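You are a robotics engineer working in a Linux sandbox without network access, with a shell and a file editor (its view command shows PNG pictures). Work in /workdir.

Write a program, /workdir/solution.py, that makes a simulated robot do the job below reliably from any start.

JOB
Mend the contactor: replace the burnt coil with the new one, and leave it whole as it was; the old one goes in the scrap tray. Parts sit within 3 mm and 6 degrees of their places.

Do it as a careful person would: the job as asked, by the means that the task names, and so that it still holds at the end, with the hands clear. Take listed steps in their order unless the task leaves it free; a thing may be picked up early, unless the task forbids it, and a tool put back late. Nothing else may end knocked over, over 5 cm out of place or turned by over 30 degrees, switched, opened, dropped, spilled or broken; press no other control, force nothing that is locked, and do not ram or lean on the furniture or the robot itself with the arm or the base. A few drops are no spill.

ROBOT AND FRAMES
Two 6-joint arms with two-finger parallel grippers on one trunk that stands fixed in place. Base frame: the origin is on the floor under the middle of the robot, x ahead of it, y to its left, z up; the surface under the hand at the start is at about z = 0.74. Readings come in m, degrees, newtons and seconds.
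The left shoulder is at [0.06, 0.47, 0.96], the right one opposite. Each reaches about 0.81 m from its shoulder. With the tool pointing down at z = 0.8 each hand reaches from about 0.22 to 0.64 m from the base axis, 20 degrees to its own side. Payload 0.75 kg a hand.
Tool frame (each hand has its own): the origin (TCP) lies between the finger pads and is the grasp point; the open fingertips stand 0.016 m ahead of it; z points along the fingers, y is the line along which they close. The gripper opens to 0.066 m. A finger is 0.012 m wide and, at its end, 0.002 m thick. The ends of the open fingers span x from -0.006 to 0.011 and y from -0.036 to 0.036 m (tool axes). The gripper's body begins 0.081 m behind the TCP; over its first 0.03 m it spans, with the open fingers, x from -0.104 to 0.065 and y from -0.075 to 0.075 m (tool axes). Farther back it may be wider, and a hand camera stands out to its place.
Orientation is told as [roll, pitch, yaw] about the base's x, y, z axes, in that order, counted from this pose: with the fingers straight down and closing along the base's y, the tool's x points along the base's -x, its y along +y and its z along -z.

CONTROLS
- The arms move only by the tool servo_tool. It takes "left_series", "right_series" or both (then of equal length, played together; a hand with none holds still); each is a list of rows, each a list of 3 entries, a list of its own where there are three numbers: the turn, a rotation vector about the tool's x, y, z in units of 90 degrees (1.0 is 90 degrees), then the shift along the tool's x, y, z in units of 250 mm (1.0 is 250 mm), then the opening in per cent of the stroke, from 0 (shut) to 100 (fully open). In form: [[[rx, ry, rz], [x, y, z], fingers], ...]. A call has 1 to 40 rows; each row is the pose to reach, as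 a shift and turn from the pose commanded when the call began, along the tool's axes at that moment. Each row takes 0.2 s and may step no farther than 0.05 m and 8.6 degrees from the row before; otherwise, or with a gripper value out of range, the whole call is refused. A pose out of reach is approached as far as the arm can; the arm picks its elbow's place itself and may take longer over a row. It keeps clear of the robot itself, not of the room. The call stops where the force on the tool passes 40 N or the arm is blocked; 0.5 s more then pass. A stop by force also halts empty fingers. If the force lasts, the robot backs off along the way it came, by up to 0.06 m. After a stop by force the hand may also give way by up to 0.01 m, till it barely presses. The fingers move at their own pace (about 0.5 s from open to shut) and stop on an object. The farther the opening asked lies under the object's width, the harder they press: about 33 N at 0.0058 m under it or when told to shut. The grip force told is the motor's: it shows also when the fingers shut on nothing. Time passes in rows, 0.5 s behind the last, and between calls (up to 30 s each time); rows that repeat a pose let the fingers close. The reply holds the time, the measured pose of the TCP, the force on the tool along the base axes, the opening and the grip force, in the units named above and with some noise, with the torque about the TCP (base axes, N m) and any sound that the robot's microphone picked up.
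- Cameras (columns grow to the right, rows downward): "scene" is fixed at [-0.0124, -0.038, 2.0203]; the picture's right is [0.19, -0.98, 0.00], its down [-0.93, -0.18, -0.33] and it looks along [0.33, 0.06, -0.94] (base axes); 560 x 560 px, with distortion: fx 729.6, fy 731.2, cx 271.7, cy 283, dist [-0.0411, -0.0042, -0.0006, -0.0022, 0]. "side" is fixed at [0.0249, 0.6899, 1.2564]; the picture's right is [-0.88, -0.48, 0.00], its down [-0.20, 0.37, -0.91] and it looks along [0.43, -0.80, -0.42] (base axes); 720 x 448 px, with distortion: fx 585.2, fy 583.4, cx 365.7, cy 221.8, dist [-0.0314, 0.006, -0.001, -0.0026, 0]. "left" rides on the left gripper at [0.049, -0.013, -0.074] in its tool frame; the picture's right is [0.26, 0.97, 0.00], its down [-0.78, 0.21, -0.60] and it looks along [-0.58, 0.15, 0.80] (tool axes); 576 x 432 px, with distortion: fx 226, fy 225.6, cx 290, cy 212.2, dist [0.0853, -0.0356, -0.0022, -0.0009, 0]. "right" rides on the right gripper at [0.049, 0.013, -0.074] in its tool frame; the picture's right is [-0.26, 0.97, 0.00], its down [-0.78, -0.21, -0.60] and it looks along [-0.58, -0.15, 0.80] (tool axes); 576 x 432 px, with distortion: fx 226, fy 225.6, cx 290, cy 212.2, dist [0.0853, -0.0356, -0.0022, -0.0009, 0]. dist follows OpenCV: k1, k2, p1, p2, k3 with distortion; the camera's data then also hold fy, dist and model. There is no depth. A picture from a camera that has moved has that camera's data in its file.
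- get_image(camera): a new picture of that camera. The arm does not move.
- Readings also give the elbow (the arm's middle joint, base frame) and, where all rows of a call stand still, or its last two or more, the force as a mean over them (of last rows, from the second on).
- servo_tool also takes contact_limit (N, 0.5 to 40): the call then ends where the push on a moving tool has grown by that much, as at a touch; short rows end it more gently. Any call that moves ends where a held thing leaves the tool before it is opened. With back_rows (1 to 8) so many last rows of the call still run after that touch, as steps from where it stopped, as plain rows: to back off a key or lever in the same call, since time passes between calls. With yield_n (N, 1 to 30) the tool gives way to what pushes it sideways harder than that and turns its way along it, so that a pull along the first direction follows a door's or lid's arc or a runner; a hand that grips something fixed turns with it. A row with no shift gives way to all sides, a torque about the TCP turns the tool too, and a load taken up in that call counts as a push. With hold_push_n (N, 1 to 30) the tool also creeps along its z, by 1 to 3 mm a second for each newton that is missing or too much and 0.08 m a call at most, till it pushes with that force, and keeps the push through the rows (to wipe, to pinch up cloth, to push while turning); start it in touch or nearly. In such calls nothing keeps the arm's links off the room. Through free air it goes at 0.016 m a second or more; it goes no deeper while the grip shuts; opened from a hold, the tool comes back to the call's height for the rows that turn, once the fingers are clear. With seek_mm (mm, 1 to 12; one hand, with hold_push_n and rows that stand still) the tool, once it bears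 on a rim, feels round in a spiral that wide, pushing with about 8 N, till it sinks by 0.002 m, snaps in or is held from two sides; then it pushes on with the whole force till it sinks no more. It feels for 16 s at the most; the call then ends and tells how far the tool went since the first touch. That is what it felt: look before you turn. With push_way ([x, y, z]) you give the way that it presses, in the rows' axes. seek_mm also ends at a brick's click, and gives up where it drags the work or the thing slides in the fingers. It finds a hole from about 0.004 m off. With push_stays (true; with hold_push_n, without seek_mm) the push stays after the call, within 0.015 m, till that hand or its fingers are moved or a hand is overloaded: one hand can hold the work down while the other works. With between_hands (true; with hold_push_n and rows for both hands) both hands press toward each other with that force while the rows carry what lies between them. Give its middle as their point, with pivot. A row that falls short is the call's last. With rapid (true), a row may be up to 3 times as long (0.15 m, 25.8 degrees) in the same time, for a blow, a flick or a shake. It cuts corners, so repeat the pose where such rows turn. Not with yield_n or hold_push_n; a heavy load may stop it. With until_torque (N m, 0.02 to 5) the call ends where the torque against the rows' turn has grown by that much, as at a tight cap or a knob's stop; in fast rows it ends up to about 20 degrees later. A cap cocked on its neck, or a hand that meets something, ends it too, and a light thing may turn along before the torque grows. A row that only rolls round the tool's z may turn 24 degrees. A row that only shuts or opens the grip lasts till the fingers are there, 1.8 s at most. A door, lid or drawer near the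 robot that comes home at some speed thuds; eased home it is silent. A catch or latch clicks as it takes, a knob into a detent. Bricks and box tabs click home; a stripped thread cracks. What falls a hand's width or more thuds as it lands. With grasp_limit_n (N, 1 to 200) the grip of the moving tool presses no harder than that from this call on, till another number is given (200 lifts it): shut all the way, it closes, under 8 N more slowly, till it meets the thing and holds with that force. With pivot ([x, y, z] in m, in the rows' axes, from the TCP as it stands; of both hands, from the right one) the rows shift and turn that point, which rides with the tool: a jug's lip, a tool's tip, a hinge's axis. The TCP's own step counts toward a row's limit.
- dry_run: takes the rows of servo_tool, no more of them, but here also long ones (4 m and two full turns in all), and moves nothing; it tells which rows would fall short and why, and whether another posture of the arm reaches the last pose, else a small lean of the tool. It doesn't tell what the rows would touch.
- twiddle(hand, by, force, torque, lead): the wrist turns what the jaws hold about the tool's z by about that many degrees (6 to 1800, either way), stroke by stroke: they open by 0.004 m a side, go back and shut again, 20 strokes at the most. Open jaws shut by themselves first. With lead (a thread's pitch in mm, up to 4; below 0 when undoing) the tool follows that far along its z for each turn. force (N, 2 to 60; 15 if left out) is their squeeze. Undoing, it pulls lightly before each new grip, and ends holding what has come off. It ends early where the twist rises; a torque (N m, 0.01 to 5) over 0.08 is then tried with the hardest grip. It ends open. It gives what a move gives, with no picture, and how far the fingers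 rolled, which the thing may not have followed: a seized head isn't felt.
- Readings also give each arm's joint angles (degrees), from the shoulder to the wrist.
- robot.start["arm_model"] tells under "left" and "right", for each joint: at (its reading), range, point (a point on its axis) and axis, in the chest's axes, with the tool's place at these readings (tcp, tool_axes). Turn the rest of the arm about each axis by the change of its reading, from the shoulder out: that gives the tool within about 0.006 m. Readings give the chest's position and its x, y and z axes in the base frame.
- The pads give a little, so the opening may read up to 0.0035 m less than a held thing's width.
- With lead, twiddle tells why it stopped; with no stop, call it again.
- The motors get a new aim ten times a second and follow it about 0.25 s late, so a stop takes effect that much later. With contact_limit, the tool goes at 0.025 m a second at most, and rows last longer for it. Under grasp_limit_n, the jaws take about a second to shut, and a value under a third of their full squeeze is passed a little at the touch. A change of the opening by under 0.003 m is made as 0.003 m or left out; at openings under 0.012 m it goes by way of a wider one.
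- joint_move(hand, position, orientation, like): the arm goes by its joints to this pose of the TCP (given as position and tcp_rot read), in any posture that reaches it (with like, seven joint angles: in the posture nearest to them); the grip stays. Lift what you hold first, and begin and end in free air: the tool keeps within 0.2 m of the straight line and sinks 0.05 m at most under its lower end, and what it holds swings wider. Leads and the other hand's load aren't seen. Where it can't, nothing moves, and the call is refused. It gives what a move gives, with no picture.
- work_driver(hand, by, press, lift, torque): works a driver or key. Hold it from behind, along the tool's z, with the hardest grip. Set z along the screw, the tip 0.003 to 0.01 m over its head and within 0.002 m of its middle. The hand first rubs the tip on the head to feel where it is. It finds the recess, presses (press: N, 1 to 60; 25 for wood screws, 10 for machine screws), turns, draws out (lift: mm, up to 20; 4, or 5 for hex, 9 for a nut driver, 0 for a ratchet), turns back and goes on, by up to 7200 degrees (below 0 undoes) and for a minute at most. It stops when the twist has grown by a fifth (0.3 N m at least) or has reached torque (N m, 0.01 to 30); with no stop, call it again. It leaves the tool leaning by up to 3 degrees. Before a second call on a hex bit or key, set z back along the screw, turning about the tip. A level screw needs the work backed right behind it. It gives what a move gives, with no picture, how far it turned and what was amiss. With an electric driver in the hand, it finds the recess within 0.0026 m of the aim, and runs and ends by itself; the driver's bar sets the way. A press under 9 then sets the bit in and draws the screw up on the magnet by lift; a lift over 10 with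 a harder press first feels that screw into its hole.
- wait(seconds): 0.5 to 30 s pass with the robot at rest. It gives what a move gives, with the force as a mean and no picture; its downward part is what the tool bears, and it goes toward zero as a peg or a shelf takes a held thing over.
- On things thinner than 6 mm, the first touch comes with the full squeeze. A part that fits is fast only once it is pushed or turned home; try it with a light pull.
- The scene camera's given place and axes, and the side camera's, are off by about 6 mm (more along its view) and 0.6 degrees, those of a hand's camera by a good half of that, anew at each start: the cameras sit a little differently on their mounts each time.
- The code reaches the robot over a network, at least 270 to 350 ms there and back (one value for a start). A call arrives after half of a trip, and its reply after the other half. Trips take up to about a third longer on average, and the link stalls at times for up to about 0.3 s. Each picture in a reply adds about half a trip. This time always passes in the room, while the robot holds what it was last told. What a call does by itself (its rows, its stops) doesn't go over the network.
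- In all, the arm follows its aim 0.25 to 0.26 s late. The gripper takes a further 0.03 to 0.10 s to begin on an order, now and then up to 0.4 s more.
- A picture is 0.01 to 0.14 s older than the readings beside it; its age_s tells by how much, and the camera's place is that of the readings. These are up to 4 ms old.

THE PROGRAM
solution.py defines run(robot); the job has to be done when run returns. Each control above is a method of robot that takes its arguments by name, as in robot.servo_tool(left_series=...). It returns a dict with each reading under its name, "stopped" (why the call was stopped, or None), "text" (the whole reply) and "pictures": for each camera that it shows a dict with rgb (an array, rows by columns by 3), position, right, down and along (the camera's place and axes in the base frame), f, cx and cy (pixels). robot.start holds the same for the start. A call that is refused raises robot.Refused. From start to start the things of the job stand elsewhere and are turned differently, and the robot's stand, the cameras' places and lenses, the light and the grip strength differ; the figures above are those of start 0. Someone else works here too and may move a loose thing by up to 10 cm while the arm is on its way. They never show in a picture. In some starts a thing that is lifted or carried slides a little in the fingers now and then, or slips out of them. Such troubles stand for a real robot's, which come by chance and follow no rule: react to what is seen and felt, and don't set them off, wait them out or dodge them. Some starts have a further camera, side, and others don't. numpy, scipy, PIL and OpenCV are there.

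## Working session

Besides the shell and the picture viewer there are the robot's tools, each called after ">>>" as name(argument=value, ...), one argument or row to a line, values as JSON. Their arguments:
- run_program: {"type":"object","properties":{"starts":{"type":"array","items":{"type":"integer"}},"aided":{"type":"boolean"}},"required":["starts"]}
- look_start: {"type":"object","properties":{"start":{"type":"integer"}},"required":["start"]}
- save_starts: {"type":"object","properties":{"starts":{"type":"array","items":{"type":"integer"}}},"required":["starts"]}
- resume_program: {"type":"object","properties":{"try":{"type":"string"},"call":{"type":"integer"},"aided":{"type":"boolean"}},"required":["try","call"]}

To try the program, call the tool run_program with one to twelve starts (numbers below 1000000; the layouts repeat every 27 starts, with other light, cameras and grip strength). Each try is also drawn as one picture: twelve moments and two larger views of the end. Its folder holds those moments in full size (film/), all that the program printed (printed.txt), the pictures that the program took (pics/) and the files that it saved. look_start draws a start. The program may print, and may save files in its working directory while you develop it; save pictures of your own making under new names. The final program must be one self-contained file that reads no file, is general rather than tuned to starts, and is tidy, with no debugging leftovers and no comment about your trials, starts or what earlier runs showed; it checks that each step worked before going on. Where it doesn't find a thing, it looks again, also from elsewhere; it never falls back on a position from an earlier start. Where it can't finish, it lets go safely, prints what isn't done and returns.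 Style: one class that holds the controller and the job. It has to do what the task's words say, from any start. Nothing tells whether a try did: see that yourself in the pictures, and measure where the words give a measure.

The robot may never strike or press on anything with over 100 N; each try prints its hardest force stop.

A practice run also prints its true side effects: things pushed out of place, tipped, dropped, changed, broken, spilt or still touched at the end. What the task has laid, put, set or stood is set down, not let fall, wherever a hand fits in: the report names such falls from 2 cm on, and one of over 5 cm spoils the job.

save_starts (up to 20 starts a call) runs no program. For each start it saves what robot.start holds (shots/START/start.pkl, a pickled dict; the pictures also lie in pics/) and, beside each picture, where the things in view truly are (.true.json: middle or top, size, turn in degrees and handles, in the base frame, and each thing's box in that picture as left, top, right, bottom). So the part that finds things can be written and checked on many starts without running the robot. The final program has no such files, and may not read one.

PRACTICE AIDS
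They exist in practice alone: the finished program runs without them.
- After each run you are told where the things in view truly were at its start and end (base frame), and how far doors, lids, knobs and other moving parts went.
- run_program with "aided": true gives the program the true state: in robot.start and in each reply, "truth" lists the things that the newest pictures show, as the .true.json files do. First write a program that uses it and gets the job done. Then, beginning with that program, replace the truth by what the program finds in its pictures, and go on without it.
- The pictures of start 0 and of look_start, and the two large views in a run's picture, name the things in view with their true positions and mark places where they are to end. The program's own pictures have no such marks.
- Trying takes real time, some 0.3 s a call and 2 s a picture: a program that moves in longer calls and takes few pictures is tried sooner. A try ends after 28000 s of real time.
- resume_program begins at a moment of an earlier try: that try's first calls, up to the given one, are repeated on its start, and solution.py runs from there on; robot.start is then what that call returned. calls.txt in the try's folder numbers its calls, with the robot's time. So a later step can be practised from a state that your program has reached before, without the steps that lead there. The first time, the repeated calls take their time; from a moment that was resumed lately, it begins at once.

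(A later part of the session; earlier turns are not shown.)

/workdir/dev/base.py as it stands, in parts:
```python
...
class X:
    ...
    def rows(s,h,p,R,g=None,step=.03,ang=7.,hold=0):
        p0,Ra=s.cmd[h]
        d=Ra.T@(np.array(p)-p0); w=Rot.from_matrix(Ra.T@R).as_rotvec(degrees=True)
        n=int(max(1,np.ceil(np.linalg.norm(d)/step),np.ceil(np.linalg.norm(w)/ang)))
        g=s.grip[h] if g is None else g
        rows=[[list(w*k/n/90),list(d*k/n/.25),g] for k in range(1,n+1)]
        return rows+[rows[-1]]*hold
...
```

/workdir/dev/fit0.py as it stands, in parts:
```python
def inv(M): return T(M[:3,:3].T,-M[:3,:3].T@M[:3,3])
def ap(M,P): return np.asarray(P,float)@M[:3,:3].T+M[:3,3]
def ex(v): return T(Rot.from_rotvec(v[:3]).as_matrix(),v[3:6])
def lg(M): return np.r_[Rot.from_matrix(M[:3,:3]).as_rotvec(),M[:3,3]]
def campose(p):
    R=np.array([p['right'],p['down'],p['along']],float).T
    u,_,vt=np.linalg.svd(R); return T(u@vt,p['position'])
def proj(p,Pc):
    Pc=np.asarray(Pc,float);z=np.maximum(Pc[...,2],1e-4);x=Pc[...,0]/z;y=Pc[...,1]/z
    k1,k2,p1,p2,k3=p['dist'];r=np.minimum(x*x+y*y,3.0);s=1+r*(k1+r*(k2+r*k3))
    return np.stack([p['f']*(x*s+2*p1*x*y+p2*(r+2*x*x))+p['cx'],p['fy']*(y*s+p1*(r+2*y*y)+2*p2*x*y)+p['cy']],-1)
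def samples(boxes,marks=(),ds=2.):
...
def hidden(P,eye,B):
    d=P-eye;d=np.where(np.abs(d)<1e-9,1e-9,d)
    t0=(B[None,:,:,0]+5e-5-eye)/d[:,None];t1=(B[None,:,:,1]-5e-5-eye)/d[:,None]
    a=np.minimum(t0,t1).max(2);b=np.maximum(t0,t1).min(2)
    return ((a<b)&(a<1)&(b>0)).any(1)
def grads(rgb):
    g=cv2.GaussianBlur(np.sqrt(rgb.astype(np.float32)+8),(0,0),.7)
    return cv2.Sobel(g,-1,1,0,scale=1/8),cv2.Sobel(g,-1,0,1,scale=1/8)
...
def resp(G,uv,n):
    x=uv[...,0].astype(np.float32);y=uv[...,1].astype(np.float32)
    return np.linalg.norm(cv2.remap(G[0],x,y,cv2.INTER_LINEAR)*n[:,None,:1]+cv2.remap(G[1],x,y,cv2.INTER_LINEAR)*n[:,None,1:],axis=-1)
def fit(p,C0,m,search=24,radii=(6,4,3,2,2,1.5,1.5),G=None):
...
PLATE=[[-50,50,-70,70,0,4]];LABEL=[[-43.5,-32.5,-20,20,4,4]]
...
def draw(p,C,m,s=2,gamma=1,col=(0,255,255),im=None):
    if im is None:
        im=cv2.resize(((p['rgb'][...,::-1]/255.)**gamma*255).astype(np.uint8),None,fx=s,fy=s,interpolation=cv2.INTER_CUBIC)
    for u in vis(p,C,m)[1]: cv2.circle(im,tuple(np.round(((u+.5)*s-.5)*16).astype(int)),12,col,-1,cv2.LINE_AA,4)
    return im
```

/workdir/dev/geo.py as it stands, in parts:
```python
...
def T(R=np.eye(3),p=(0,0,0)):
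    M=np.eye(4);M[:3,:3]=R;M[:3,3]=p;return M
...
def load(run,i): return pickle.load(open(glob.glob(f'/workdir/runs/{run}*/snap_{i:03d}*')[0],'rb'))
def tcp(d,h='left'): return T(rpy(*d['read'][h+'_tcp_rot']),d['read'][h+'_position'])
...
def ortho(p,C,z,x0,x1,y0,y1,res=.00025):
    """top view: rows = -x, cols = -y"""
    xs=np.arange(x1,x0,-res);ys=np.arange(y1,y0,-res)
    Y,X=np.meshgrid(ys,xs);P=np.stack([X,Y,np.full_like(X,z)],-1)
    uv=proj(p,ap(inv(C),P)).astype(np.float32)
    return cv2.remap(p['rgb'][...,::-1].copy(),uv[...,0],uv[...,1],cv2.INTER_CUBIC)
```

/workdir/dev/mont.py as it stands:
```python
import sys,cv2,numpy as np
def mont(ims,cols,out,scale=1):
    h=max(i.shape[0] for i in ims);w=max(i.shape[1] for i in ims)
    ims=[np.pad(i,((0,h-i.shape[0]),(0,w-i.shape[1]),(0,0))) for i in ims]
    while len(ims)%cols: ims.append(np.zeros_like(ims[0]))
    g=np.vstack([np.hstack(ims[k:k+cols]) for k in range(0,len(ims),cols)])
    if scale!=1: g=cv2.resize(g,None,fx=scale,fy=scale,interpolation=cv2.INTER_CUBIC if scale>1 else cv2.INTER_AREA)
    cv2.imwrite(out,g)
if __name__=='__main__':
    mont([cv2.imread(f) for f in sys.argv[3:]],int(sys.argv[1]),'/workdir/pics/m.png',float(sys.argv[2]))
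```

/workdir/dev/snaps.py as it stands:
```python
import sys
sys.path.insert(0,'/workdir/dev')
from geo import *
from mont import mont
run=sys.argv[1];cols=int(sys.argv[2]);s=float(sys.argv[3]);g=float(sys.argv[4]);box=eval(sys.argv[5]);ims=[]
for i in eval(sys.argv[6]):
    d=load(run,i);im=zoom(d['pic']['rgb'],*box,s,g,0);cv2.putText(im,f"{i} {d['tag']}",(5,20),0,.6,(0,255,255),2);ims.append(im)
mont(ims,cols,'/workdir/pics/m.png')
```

View /workdir/pics/m1.png

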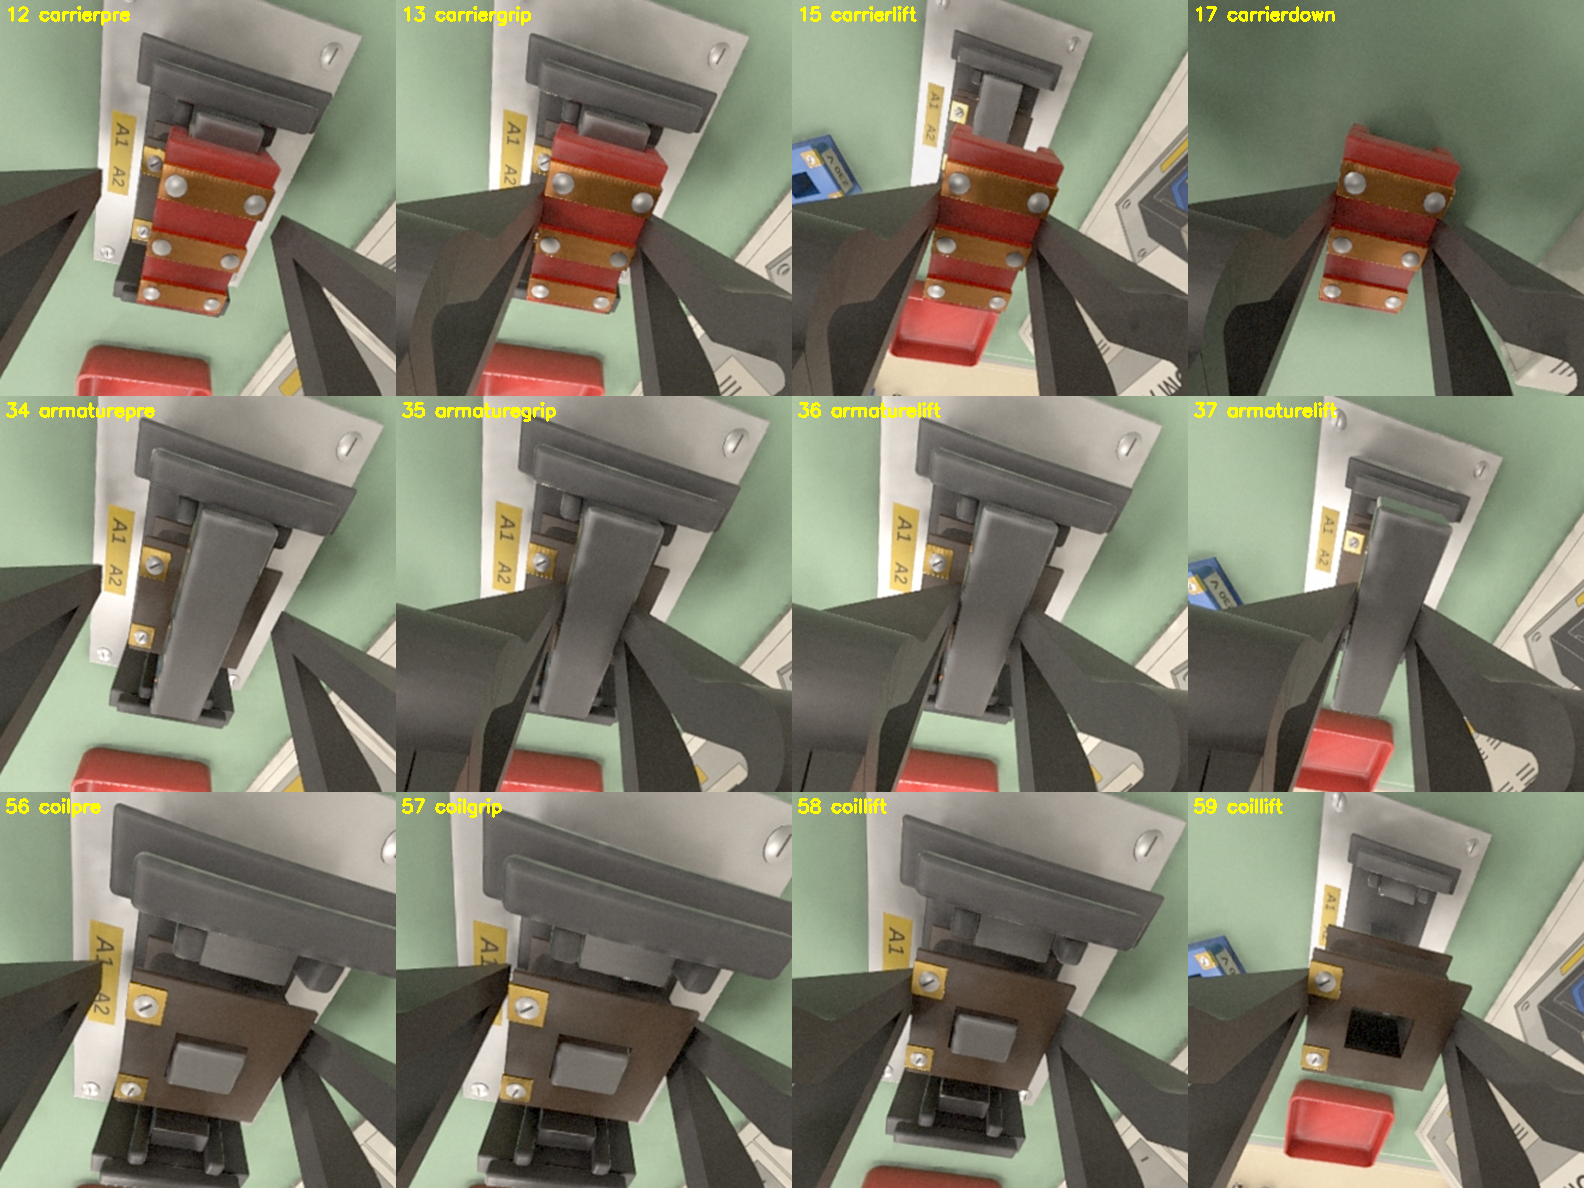

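View /workdir/pics/m.png

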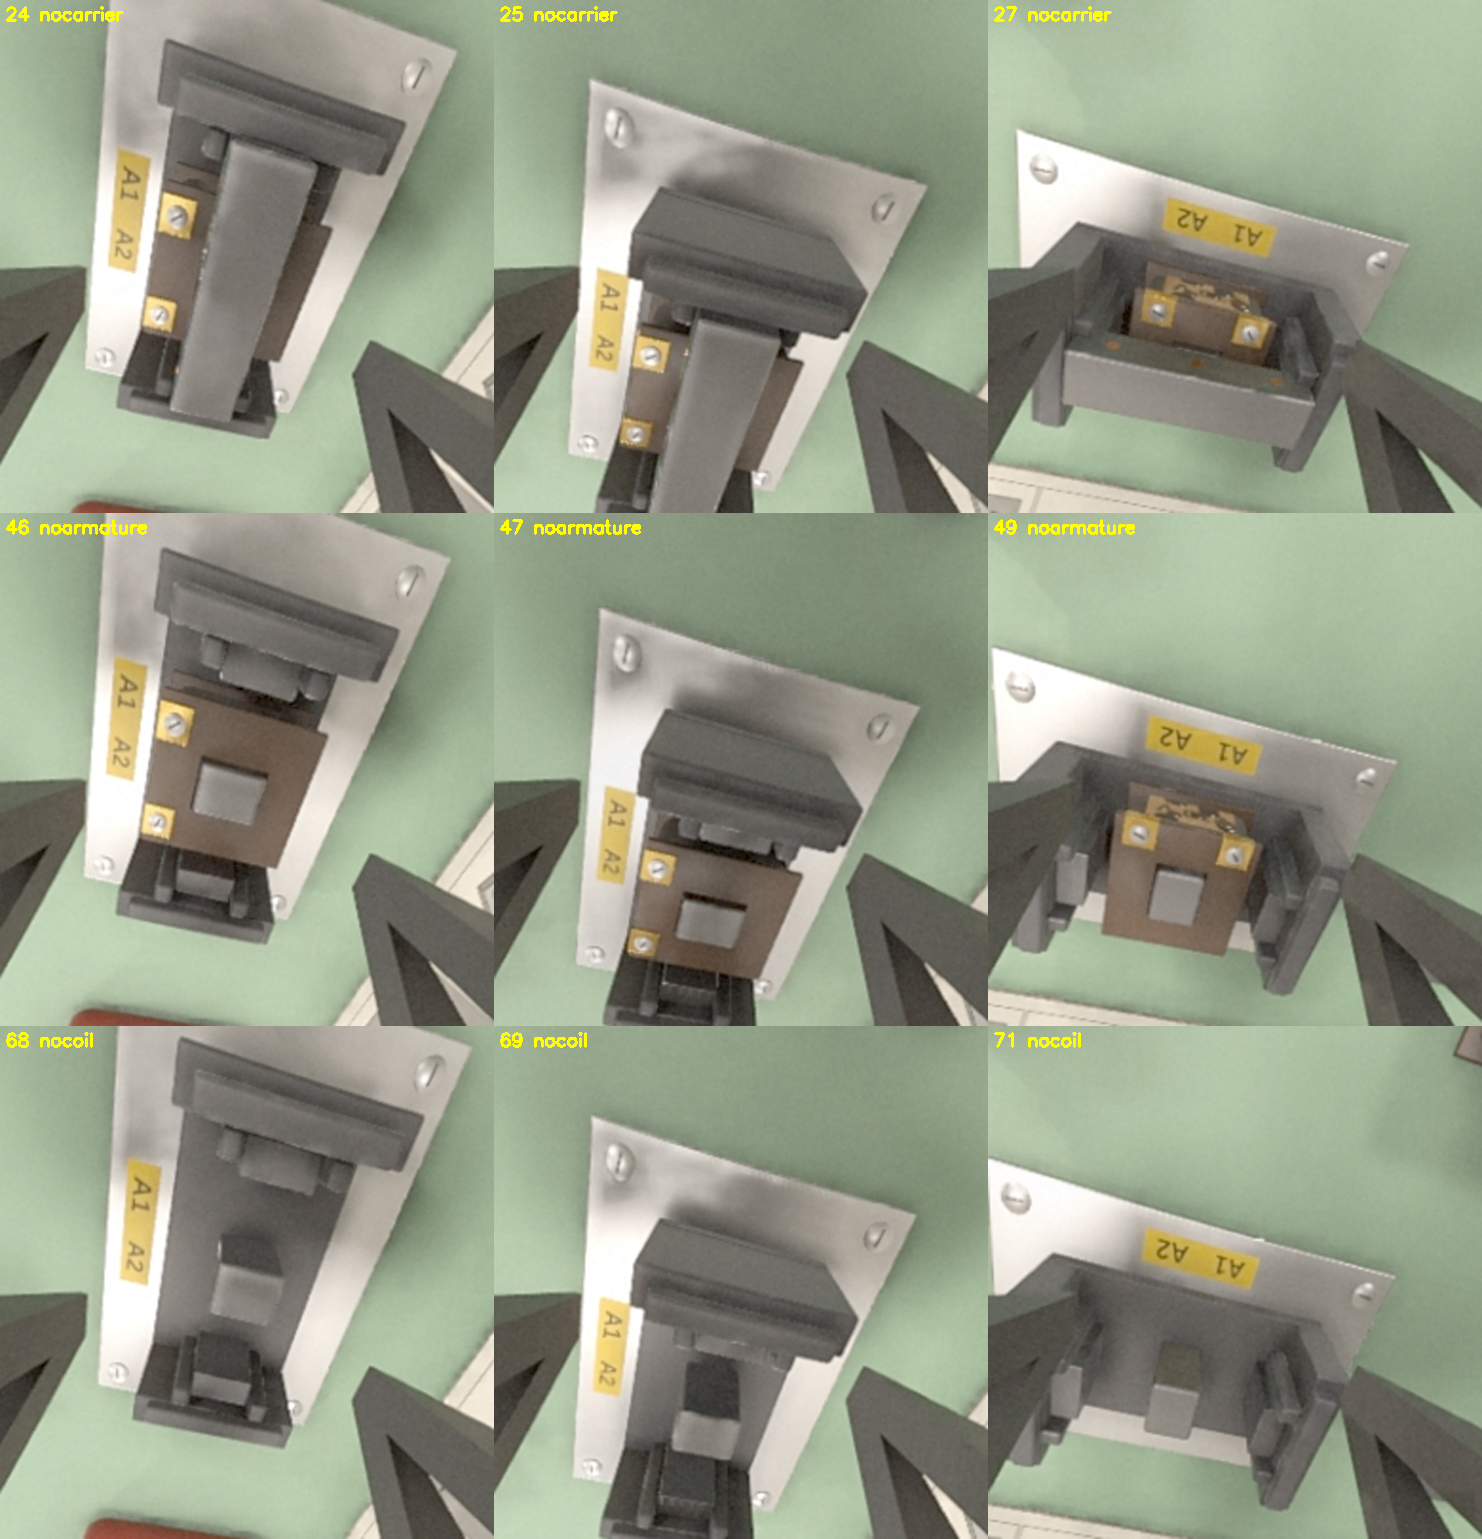

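```bash
cd /workdir/dev && cat > t5.py <<'EOF'
from geo import *
exec(open('fit0.py').read())
from mont import mont
np.set_printoptions(suppress=True,precision=1,linewidth=150)
M=samples(PLATE,LABEL);M['B']=np.array([[-50,50,-70,70,0,4],[-29,29,-51,51,4,13],[-29,29,-51,-38,4,56],[-29,29,38,51,4,56],[-26,26,-40,40,4,60]]).reshape(-1,3,2)/1000
W=T(p=[.45,.095,.74]);t=T(p=[.45,.1,.85])
E=T(p=[.001,-.0068,.0025])@t@T(Rot.from_rotvec([0,-2.5,1.1],degrees=True).as_matrix())@inv(t)
poses={}
for i in list(range(23,32))+list(range(45,54))+list(range(67,76)):
    d=load('006',i);p=d['pic'];tt=T(p=tcp(d)[:3,3])
    E=T(p=[.001,-.0068,.0025])@tt@T(Rot.from_rotvec([0,-2.5,1.1],degrees=True).as_matrix())@inv(tt)
    C0=inv(W)@E@campose(p);C,q=fit(p,C0,M,10);poses[i]=C
    print(i,round(q,2),np.degrees(lg(C@inv(C0))[:3]),(C-C0)[:3,3]*1000)
pickle.dump(poses,open('poses006.pkl','wb'))
ims=[]
for i,z in ((68,.046),(74,.046),(75,.046),(68,.058),(74,.058),(75,.058)):
    p=load('006',i)['pic'];p['rgb']=((p['rgb']/255.)**.55*255).astype(np.uint8)
    im=ortho(p,poses[i],z,-.035,.035,-.06,.06,.0002)
    for k in range(-50,51,10):
        for j in range(-30,31,10): cv2.circle(im,(300-k*5,175-j*5),1,(0,255,255),-1)
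    ims.append(im)
mont(ims,3,'/workdir/pics/m.png')
EOF
python3 t5.py | awk 'NR%3==0'
```

```text
25 0.82 [-0.2 -0.4 -0.2] [-0.9  1.7 -0.5]
28 0.67 [ 0.1  0.1 -0.3] [-0.1  0.9 -0.7]
31 0.79 [ 0.3  0.4 -0.1] [1.6 0.4 1.1]
47 0.81 [ 0.3  0.5 -0.4] [1.7 0.4 0.2]
50 0.68 [ 0.1  0.1 -0.3] [ 0.1  1.1 -0.7]
53 0.86 [ 0.2  0.4 -0.2] [1.  0.8 1.2]
69 0.86 [-0.1 -0.5 -0.2] [-0.9  1.4 -0. ]
72 0.53 [-1.1  0.1  0.6] [-1.   2.4  0.6]
75 0.88 [-0.   0.3 -0.1] [ 1.2 -1.5 10.1]
```

View /workdir/pics/m.png

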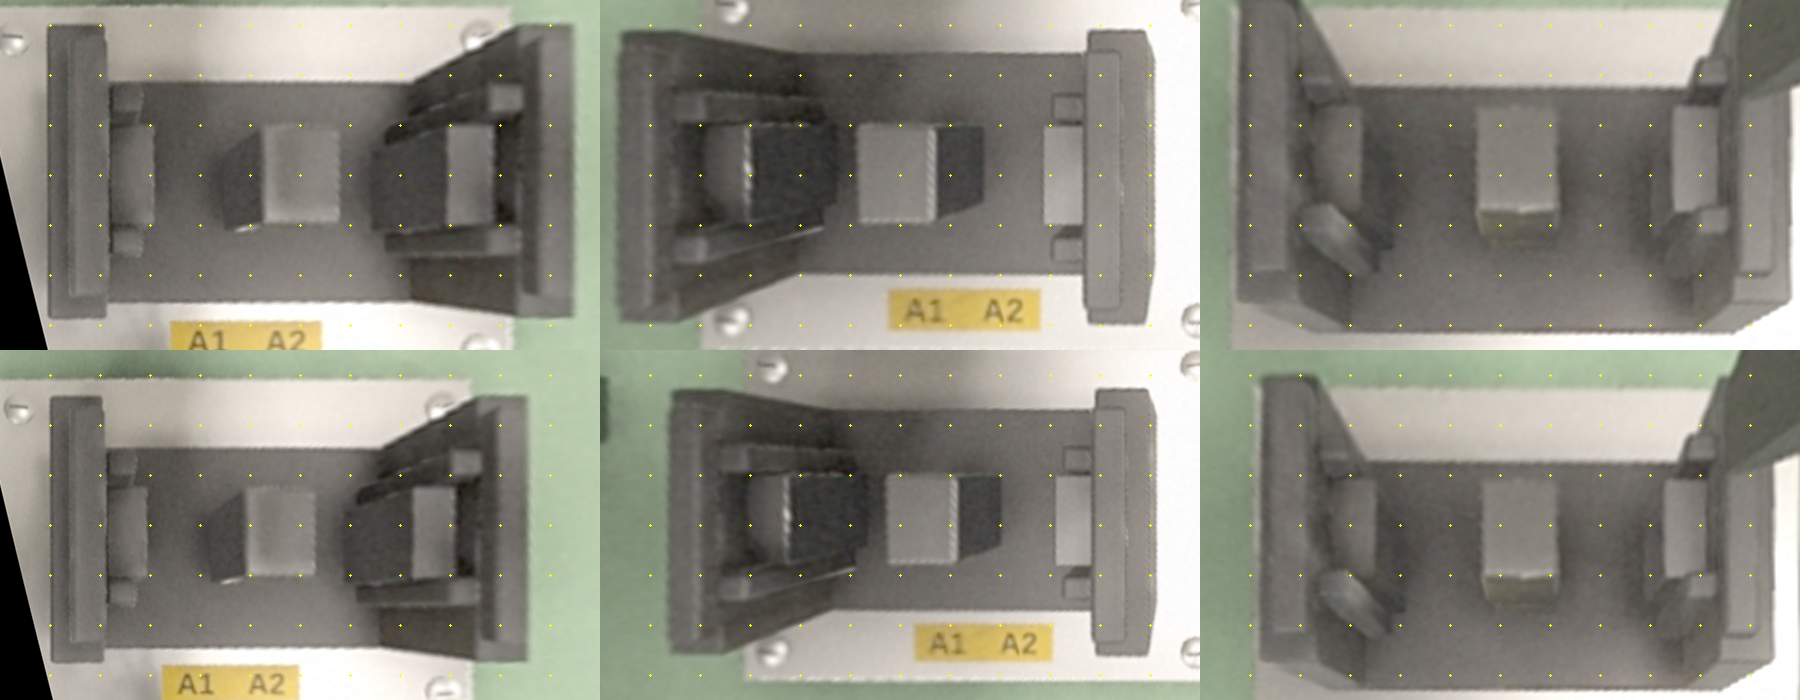

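```bash
cd /workdir/dev && cat > bundle.py <<'EOF'
from geo import *
exec(open('/workdir/dev/fit0.py').read())
from mont import mont
np.set_printoptions(suppress=True,precision=2,linewidth=170)
def psamples(fn,par,ds=1.5):
    """samples plus derivative of the points by the parameters"""
    boxes,marks=fn(par);m=samples(boxes,marks,ds)
    allb=lambda q:np.array(sum(map(list,fn(q)),[]),float).reshape(-1,3,2)
    A=allb(par);P=m['P']*1000;dP=np.zeros((len(P),3,len(par)))
    # owner box of each sample
    on=np.isclose(P[:,None,:,None],A[None],atol=1e-6);ins=((P[:,None]>=A[None,:,:,0]-1e-6)&(P[:,None]<=A[None,:,:,1]+1e-6)).all(2)
    for k,key in enumerate(par):
        q=dict(par);q[key]+=1;dA=allb(q)-A
        for a in range(3):
            w=on[:,:,a,:]&ins[:,:,None]&(m['D'][:,a]==0)[:,None,None]
            own=on.any(3).sum(2)>=2
            w2=w&own[:,:,None];w=np.where(w2.any((1,2))[:,None,None],w2,w)
            dP[:,a,k]=(w*dA[None,:,a,:]).sum((1,2))/np.maximum(w.sum((1,2)),1)
    m['dP']=dP/1000;return m
def fingermask(p,width):
    return None
def bundle(views,fn,par,radii=(3,3,2,2,1.5,1.5,1.5),sig=None,occl=None):
    """views: list of dict(p,C,stage)"""
    par=dict(par);keys=list(par);p0=np.array(list(par.values()),float)
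    for v in views: v['G']=grads(v['p']['rgb']);v.setdefault('C0',v['C'].copy())
    for r in radii:
        ms={st:psamples(lambda q:fn(q,st),par) for st in set(v['stage'] for v in views)};rows=[]
        for v in views:
            p,C,m=v['p'],v['C'],ms[v['stage']]
            P=m['P'];ok=~hidden(P,C[:3,3],m['B']);Pc=ap(inv(C),P);uv=proj(p,Pc);h,w=p['rgb'].shape[:2]
            ok&=(Pc[:,2]>.01)&(uv>3).all(1)&(uv[:,0]<w-4)&(uv[:,1]<h-4)
            t=proj(p,ap(inv(C),P+m['D']*1e-4))-uv;t/=np.linalg.norm(t,axis=1)[:,None]+1e-12
            P,uv,n,dP=P[ok],uv[ok],np.c_[-t[ok,1],t[ok,0]],m['dP'][ok]
            s=np.arange(-r-1,r+1.01,.125);g=resp(v['G'],uv[:,None]+s[None,:,None]*n[:,None],n)
            pk=(g[:,1:-1]>=g[:,:-2])&(g[:,1:-1]>g[:,2:])
            sc=np.minimum(g[:,1:-1],1)**.5*pk*np.exp(-.5*(s[1:-1]/r*1.5)**2)
            j=sc.argmax(1)+1;d=s[j];w0=np.clip((g[np.arange(len(j)),j]-.08)/.3,0,1)*(sc.max(1)>0)
            J=np.stack([((proj(p,ap(inv(C@ex(e*1e-5)),P))-uv)*n).sum(1)/1e-5 for e in np.eye(6)],1)
            Jx=np.stack([((proj(p,ap(inv(C),P+e*1e-5))-uv)*n).sum(1)/1e-5 for e in np.eye(3)],1)
            rows.append([J,np.einsum('na,nak->nk',Jx,dP),d,w0,np.zeros(6)])
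        x=np.zeros(len(keys));cur=np.array(list(par.values()),float);lam=np.array([(sig or {}).get(k,1.)**-2 for k in keys])*2
        for it in range(6):
            H=np.diag(lam);b=-lam*(cur-p0);keep=[]
            for v,R in zip(views,rows):
                J,K,d,w0,u=R;w=w0/(1+((d-J@u-K@x)/(r/4))**2)
                L=np.diag([1/.02**2]*3+[1/.004**2]*3);e0=lg(inv(v['C0'])@v['C'])
                A=np.linalg.inv((J.T*w)@J+L);B=(J.T*w)@K;c=(J.T*w)@d-L@e0
                H+=(K.T*w)@K-B.T@A@B;b+=(K.T*w)@d-B.T@A@c;keep.append((A,B,c))
            x=np.linalg.solve(H,b)
            for R,(A,B,c) in zip(rows,keep): R[4]=A@(c-B@x)
        for v,R in zip(views,rows):
            v['C']=v['C']@ex(R[4]);v['q']=(R[3]*(np.abs(R[2]-R[0]@R[4]-R[1]@x)<.8)).mean()
        par=dict(zip(keys,cur+x))
    sd=np.sqrt(np.diag(np.linalg.inv(H)))
    print(' '.join(f'{k}={v:.2f}({s:.2f})' for (k,v),s in zip(par.items(),sd)))
    print('q',np.array([v['q'] for v in views]))
    return par,{st:psamples(lambda q:fn(q,st),par) for st in set(v['stage'] for v in views)}
def sym(x,y,z0,z1): return [[-x,x,-y,y,z0,z1]]
def two(x,y0,y1,z0,z1): return [[-x,x,y0,y1,z0,z1],[-x,x,-y1,-y0,z0,z1]]
def twox(x0,x1,y,z0,z1): return [[x0,x1,-y,y,z0,z1],[-x1,-x0,-y,y,z0,z1]]
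def four(x0,x1,y0,y1,z0,z1): return [[a,b,c,d,z0,z1] for a,b in((x0,x1),(-x1,-x0)) for c,d in((y0,y1),(-y1,-y0))]
def fingerfree(p): return p
EOF
cat > t6.py <<'EOF'
from bundle import *
def fn(q,st):
    q=type('Q',(),q)
    b=sym(q.px,70,0,q.pz)+sym(q.bx,q.by,q.pz,q.fz)+two(q.bx,q.wy,q.by,q.fz,q.wz)+two(q.rx,q.wy,q.ry,q.wz,q.rz)+four(q.g0,q.g1,q.gy,q.wy,q.fz,q.gz)+two(q.lx,q.l0,q.l1,q.fz,q.lz)+sym(q.cx,q.cy,q.fz,q.lz)
    m=[[q.a0,q.a1,-q.ay,q.ay,q.pz,q.pz]]
    if st>=1:
        for z0,z1 in((q.fz,q.f1),(q.f2,q.f3)):
            b+=two(q.ox,q.hy,q.oy,z0,z1)+twox(q.hx,q.ox,q.hy,z0,z1)
        b+=two(q.ux,q.hy,q.uy,q.f1,q.f2)+twox(q.hx,q.ux,q.hy,q.f1,q.f2)
        b+=[[q.t0,q.t1,q.ty0,q.ty1,q.f3,q.tz],[q.t0,q.t1,-q.ty1,-q.ty0,q.f3,q.tz]]
    if st>=2: b+=sym(q.mx,q.my,q.lz,q.mz)
    return b,m
par=dict(px=50,pz=4,bx=28,by=50,fz=12,wy=39,wz=52,rx=24,ry=46,rz=58,g0=11,g1=15,gy=33,gz=54,lx=10,l0=29,l1=38,lz=46,cx=10,cy=8,a0=-43.5,a1=-32.5,ay=20,
 f1=14.5,f2=37.5,f3=40,ox=24,oy=23,hx=11,hy=9,ux=21,uy=20,t0=-23.5,t1=-14.5,ty0=10,ty1=20,tz=41,mx=10,my=38,mz=62)
if __name__=='__main__':
    poses=pickle.load(open('poses006.pkl','rb'))
    views=[dict(i=i,p=load('006',i)['pic'],C=poses[i],stage=2 if i<40 else 1 if i<60 else 0) for i in poses if i not in(72,28,50,75)]
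    par,ms=bundle(views,fn,par)
    pickle.dump((par,{v['i']:v['C'] for v in views}),open('base.pkl','wb'))
    V={v['i']:v for v in views}
    mont([draw(V[i]['p'],V[i]['C'],ms[V[i]['stage']],3,.55)[0:750,540:1200] for i in(46,49,52,68,71,27)],3,'/workdir/pics/m.png')
EOF
python3 t6.py
```

```text
px=49.93(0.02) pz=2.53(0.17) bx=27.74(0.02) by=50.07(0.03) fz=11.46(0.18) wy=39.04(0.03) wz=50.86(0.17) rx=23.49(0.04) ry=45.55(0.04) rz=56.77(0.17) g0=10.66(0.04) g1=15.18(0.03) gy=32.46(0.03) gz=52.54(0.18) lx=9.91(0.03) l0=29.15(0.03) l1=37.72(0.05) lz=44.91(0.17) cx=9.62(0.04) cy=7.60(0.04) a0=-44.07(0.04) a1=-33.27(0.04) ay=19.93(0.05) f1=14.12(0.23) f2=39.00(0.24) f3=41.07(0.17) ox=24.03(0.03) oy=22.88(0.03) hx=10.38(0.07) hy=7.95(0.09) ux=20.46(0.07) uy=19.84(0.07) t0=-24.22(0.06) t1=-15.10(0.05) ty0=10.13(0.05) ty1=20.11(0.05) tz=42.13(0.19) mx=9.95(0.03) my=37.92(0.05) mz=60.66(0.18)
q [0.83 0.74 0.81 0.39 0.7  0.71 0.75 0.76 0.82 0.74 0.81 0.37 0.68 0.77 0.76 0.74 0.81 0.79 0.82 0.39 0.65 0.76 0.78]
```

View /workdir/pics/m.png

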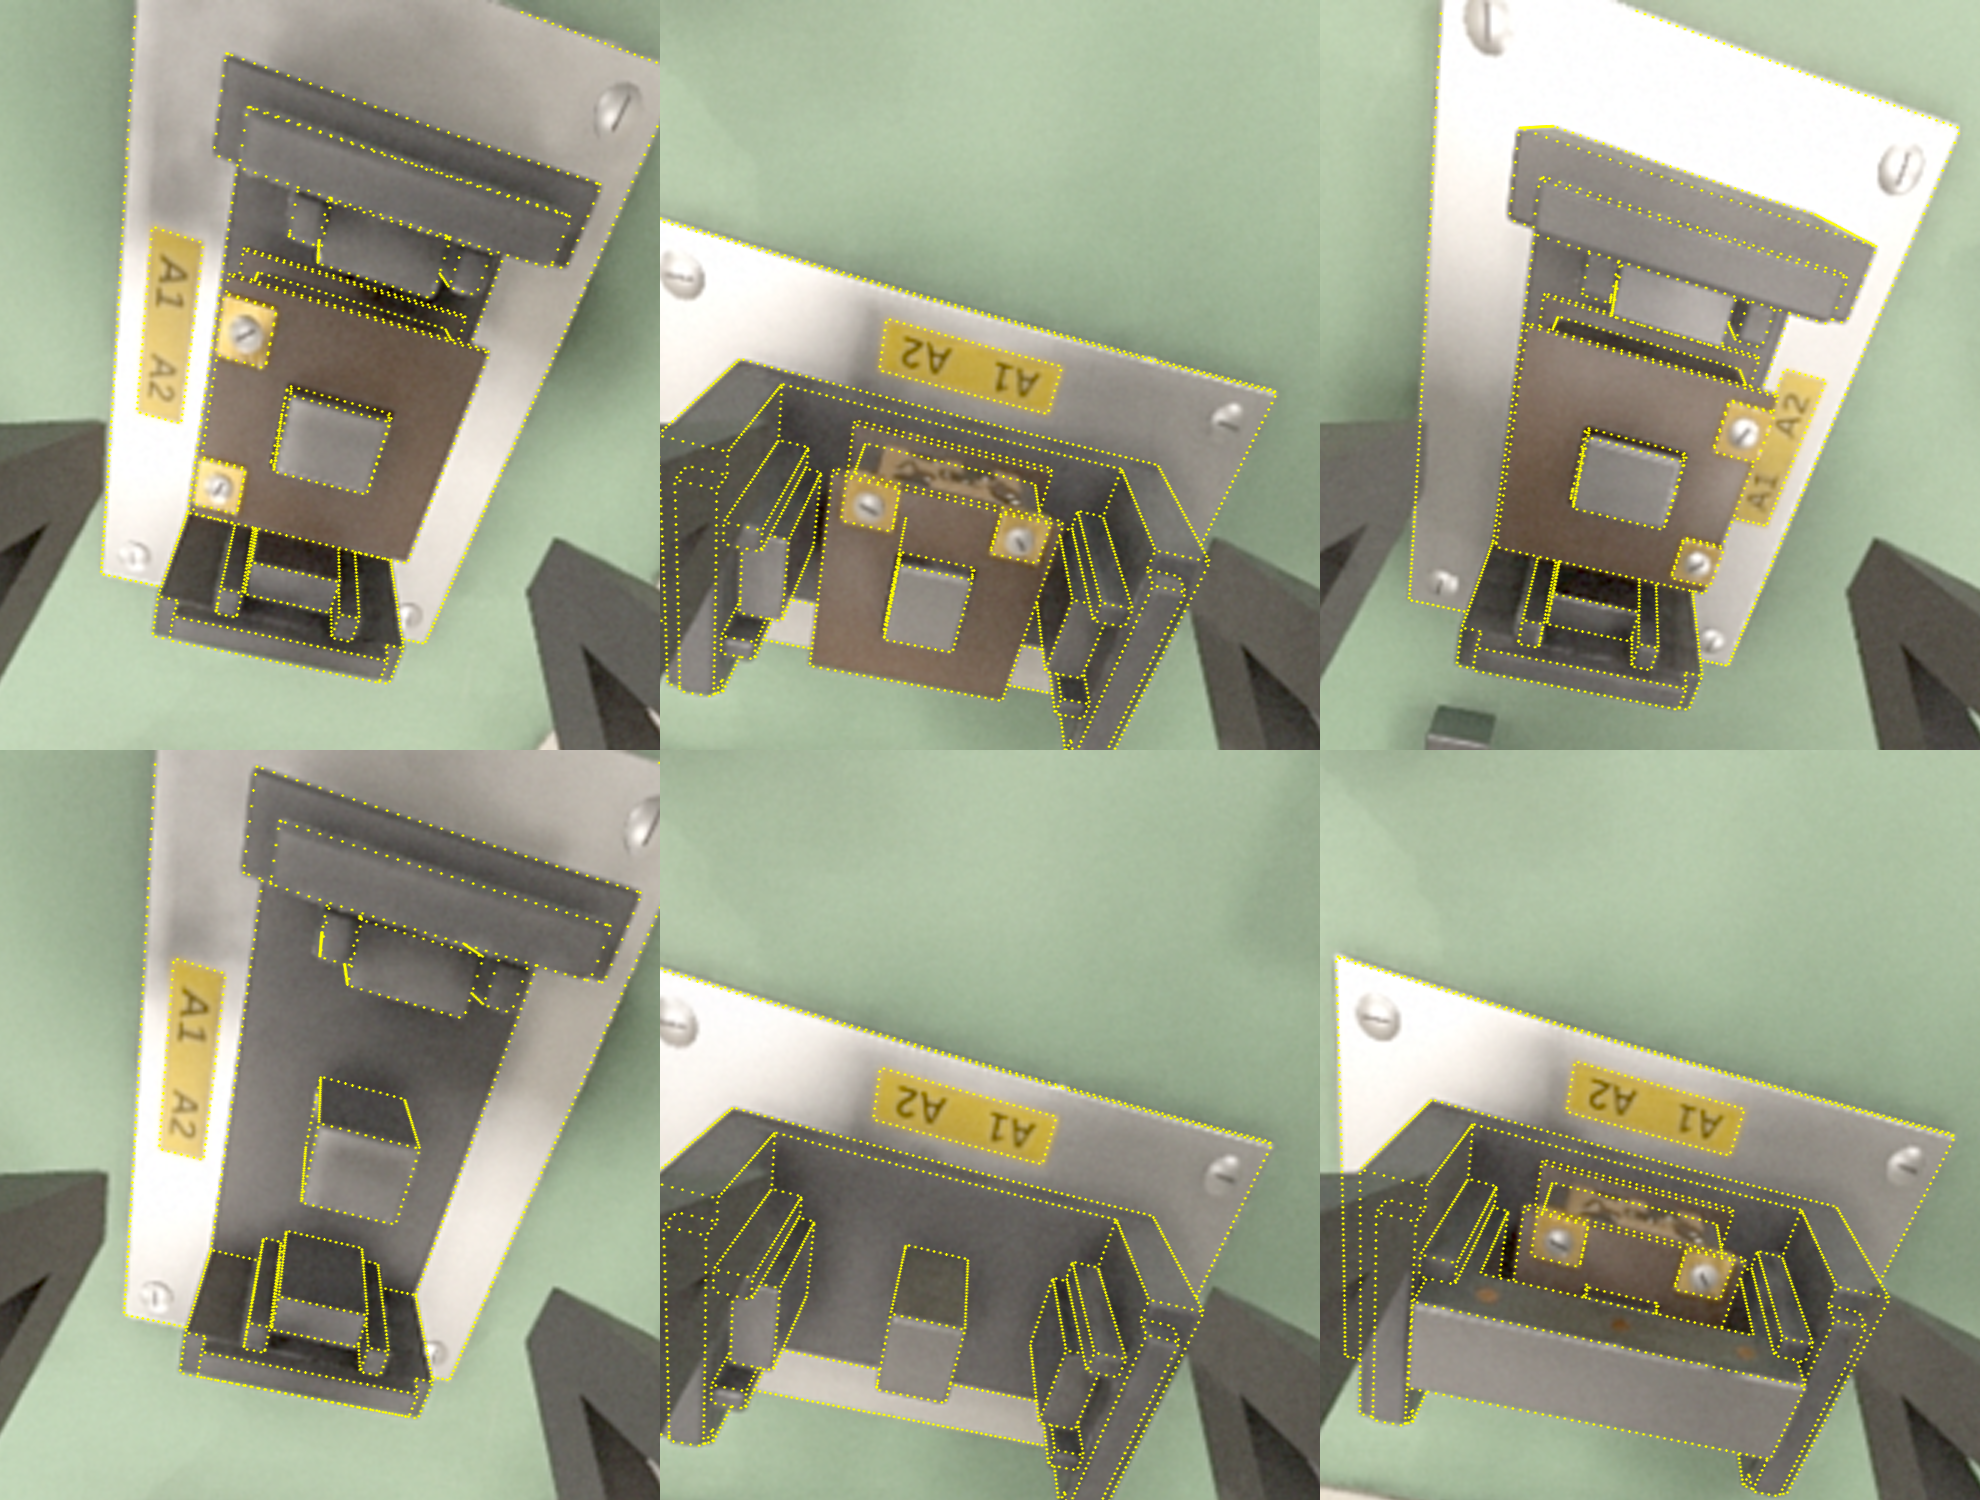

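```bash
cd /workdir && python3 dev/snaps.py 006 4 1.25 0.7 "(130,0,460,300)" "[19,20,21,22,41,43,63,65,76,77,78,80]"
```

```text
(no output)
```

View /workdir/pics/m.png

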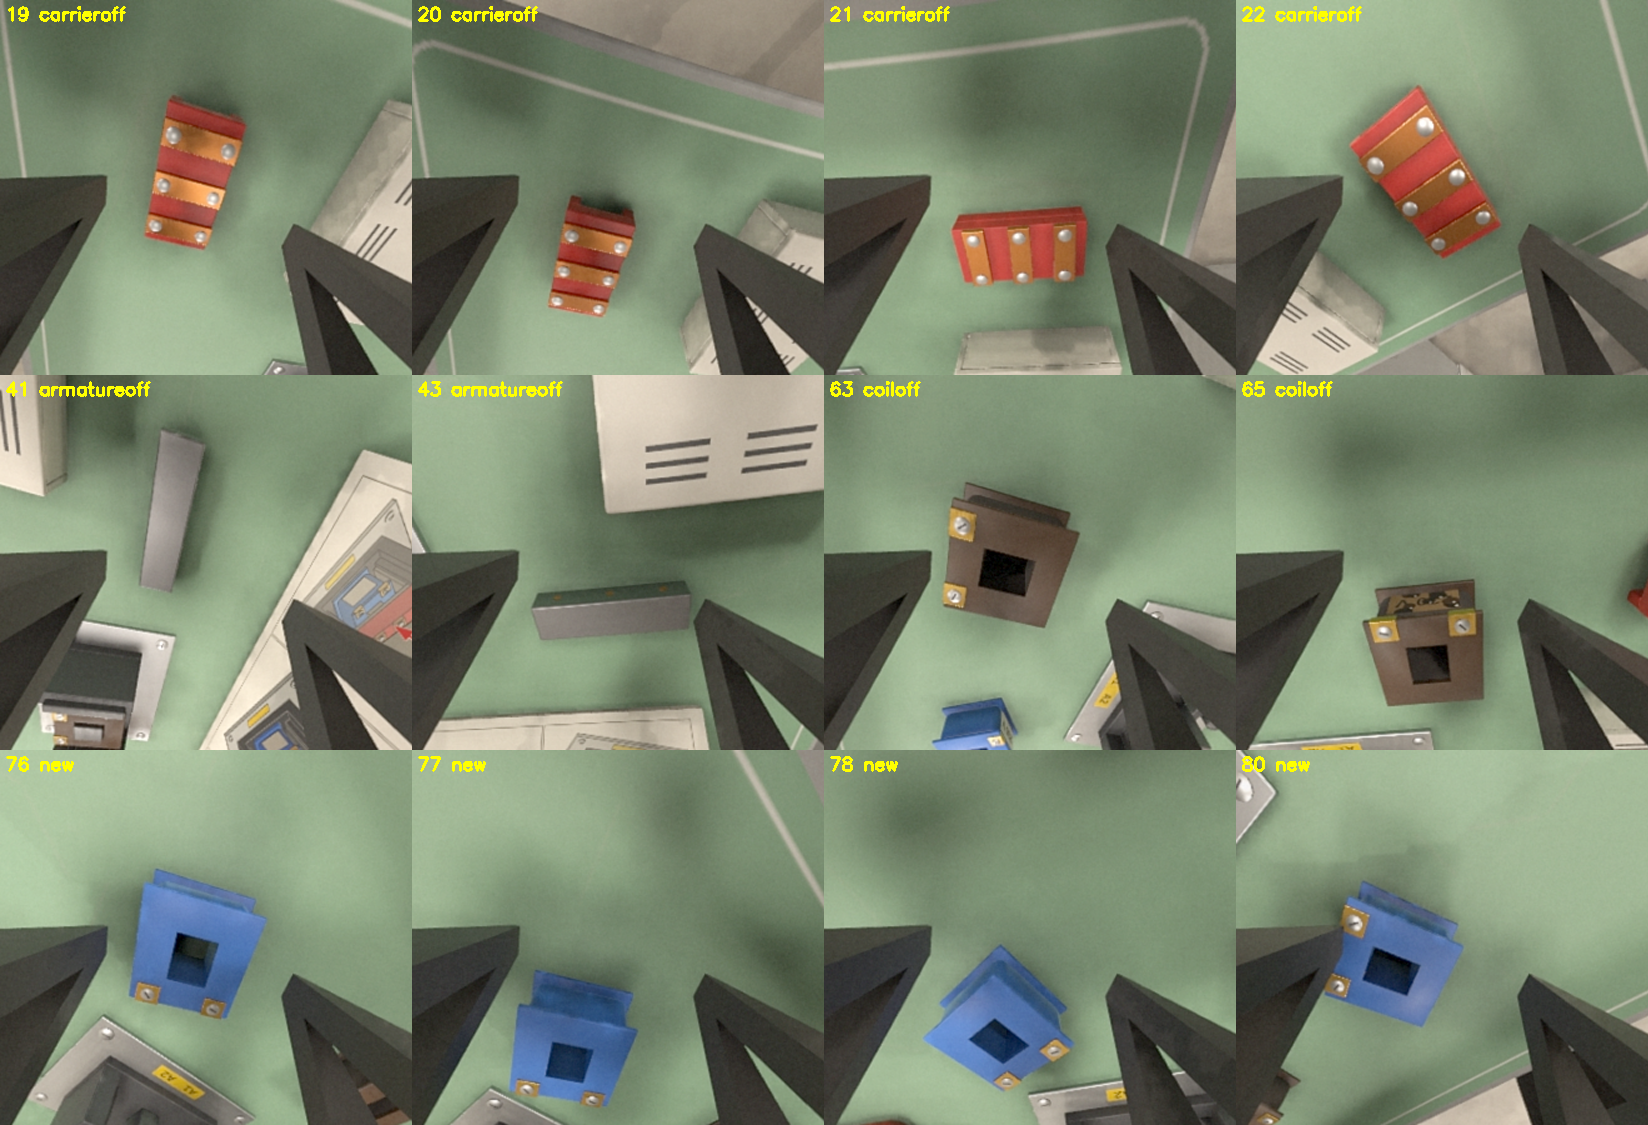

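```bash
cd /workdir/dev && cat > t7.py <<'EOF'
from bundle import *
BASE=sym(50,70,0,4)+sym(28,50,4,12)+two(28,39,50,12,52)+two(23.7,39,45.7,52,58)+four(11,15,32.5,39,12,54)+two(10,29,38,12,46)+sym(10,8,12,46)
LAB=[[-44,-33.2,-20,20,4,4]]
def coil(q,z=0):
    b=[]
    for z0,z1 in((0,q.f1),(q.f2,30)): b+=two(q.ox,q.hy,q.oy,z0+z,z1+z)+twox(q.hx,q.ox,q.hy,z0+z,z1+z)
    b+=two(q.ux,q.hy,q.uy,q.f1+z,q.f2+z)+twox(q.hx,q.ux,q.hy,q.f1+z,q.f2+z)
    b+=[[q.t0,q.t1,q.ty0,q.ty1,30+z,q.tz+z],[q.t0,q.t1,-q.ty1,-q.ty0,30+z,q.tz+z]]
    return b
def fnc(q,st):
    q=type('Q',(),q);return coil(q),[]
def init(d,pos,yaw,m,s=24):
    tt=T(p=tcp(d)[:3,3]);E=T(p=[.001,-.0068,.0025])@tt@T(Rot.from_rotvec([0,-2.5,1.1],degrees=True).as_matrix())@inv(tt)
    W=T(Rz(yaw),pos);return fit(d['pic'],inv(W)@E@campose(d['pic']),m,s)[0]
par=dict(f1=2,f2=28,ox=24,oy=23,hx=11,hy=9,ux=20.5,uy=20,t0=-24.2,t1=-15.1,ty0=10,ty1=20,tz=31)
m=samples(*fnc(par,0));views=[]
for i in (76,77,78,79,80,63,64,65,66):
    d=load('006',i);views.append(dict(i=i,p=d['pic'],stage=0,C=init(d,*(([.329,.031,.74],209) if i>70 else([.319,.174,.74],0)),m)))
par,ms=bundle(views,fnc,par)
ims=[draw(v['p'],v['C'],ms[0],2.5,.7)[180:780,480:1000] for v in views[:4]]
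def fnk(q,st):
    q=type('Q',(),q)
    b=sym(q.x,q.y,q.z1,q.z2)+twox(q.sx,q.x,q.y,0,q.z1)
    for y in(-q.by,0,q.by): b+=[[-q.bx,q.bx,y-q.bw,y+q.bw,q.z2,q.z3]]
    if st==1:
        b=[list(np.add(a,[0,0,0,0,53,53])) for a in b]+BASE+sym(10,38,46,62)+sym(24,23,12,42);return b,LAB
    return b,[]
par=dict(x=16,y=31.5,z1=9,z2=15,sx=11,by=21,bx=15,bw=5,z3=20);views=[]
for i in (19,20,21,22):
    d=load('006',i);views.append(dict(i=i,p=d['pic'],stage=0,C=init(d,[.299,.298,.74],-1,samples(*fnk(par,0)))))
for i in (10,11,12,13,14,15,16,17):
    d=load('005',i);views.append(dict(i=i,p=d['pic'],stage=1,C=init(d,[.45,.095,.74],0,samples(*fnk(par,1)),10)))
par,ms=bundle(views,fnk,par,sig={k:3 for k in par})
for k in(1,2,3,8):
    v=views[k];im=draw(v['p'],v['C'],ms[v['stage']],4,.7);c=(proj(v['p'],ap(inv(v['C']),[0,0,.01+.053*v['stage']]))*4).astype(int)
    ims.append(im[c[1]-300:c[1]+300,c[0]-260:c[0]+260])
mont(ims,4,'/workdir/pics/m.png',.85)
EOF
python3 t7.py
```

```text
f1=0.34(0.14) f2=29.66(0.11) ox=24.38(0.12) oy=23.33(0.11) hx=10.65(0.06) hy=8.59(0.06) ux=20.82(0.12) uy=19.45(0.12) t0=-24.80(0.13) t1=-15.32(0.09) ty0=10.25(0.07) ty1=20.30(0.11) tz=30.79(0.09)
q [0.87 0.82 0.83 0.84 0.77 0.86 0.85 0.83 0.87]
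x=15.87(0.03) y=31.52(0.03) z1=9.71(0.34) z2=17.23(0.07) sx=10.73(0.12) by=21.12(0.02) bx=16.01(0.04) bw=4.97(0.02) z3=20.48(0.07)
q [0.88 0.88 0.84 0.86 0.82 0.79 0.74 0.68 0.63 0.72 0.77 0.71]
```

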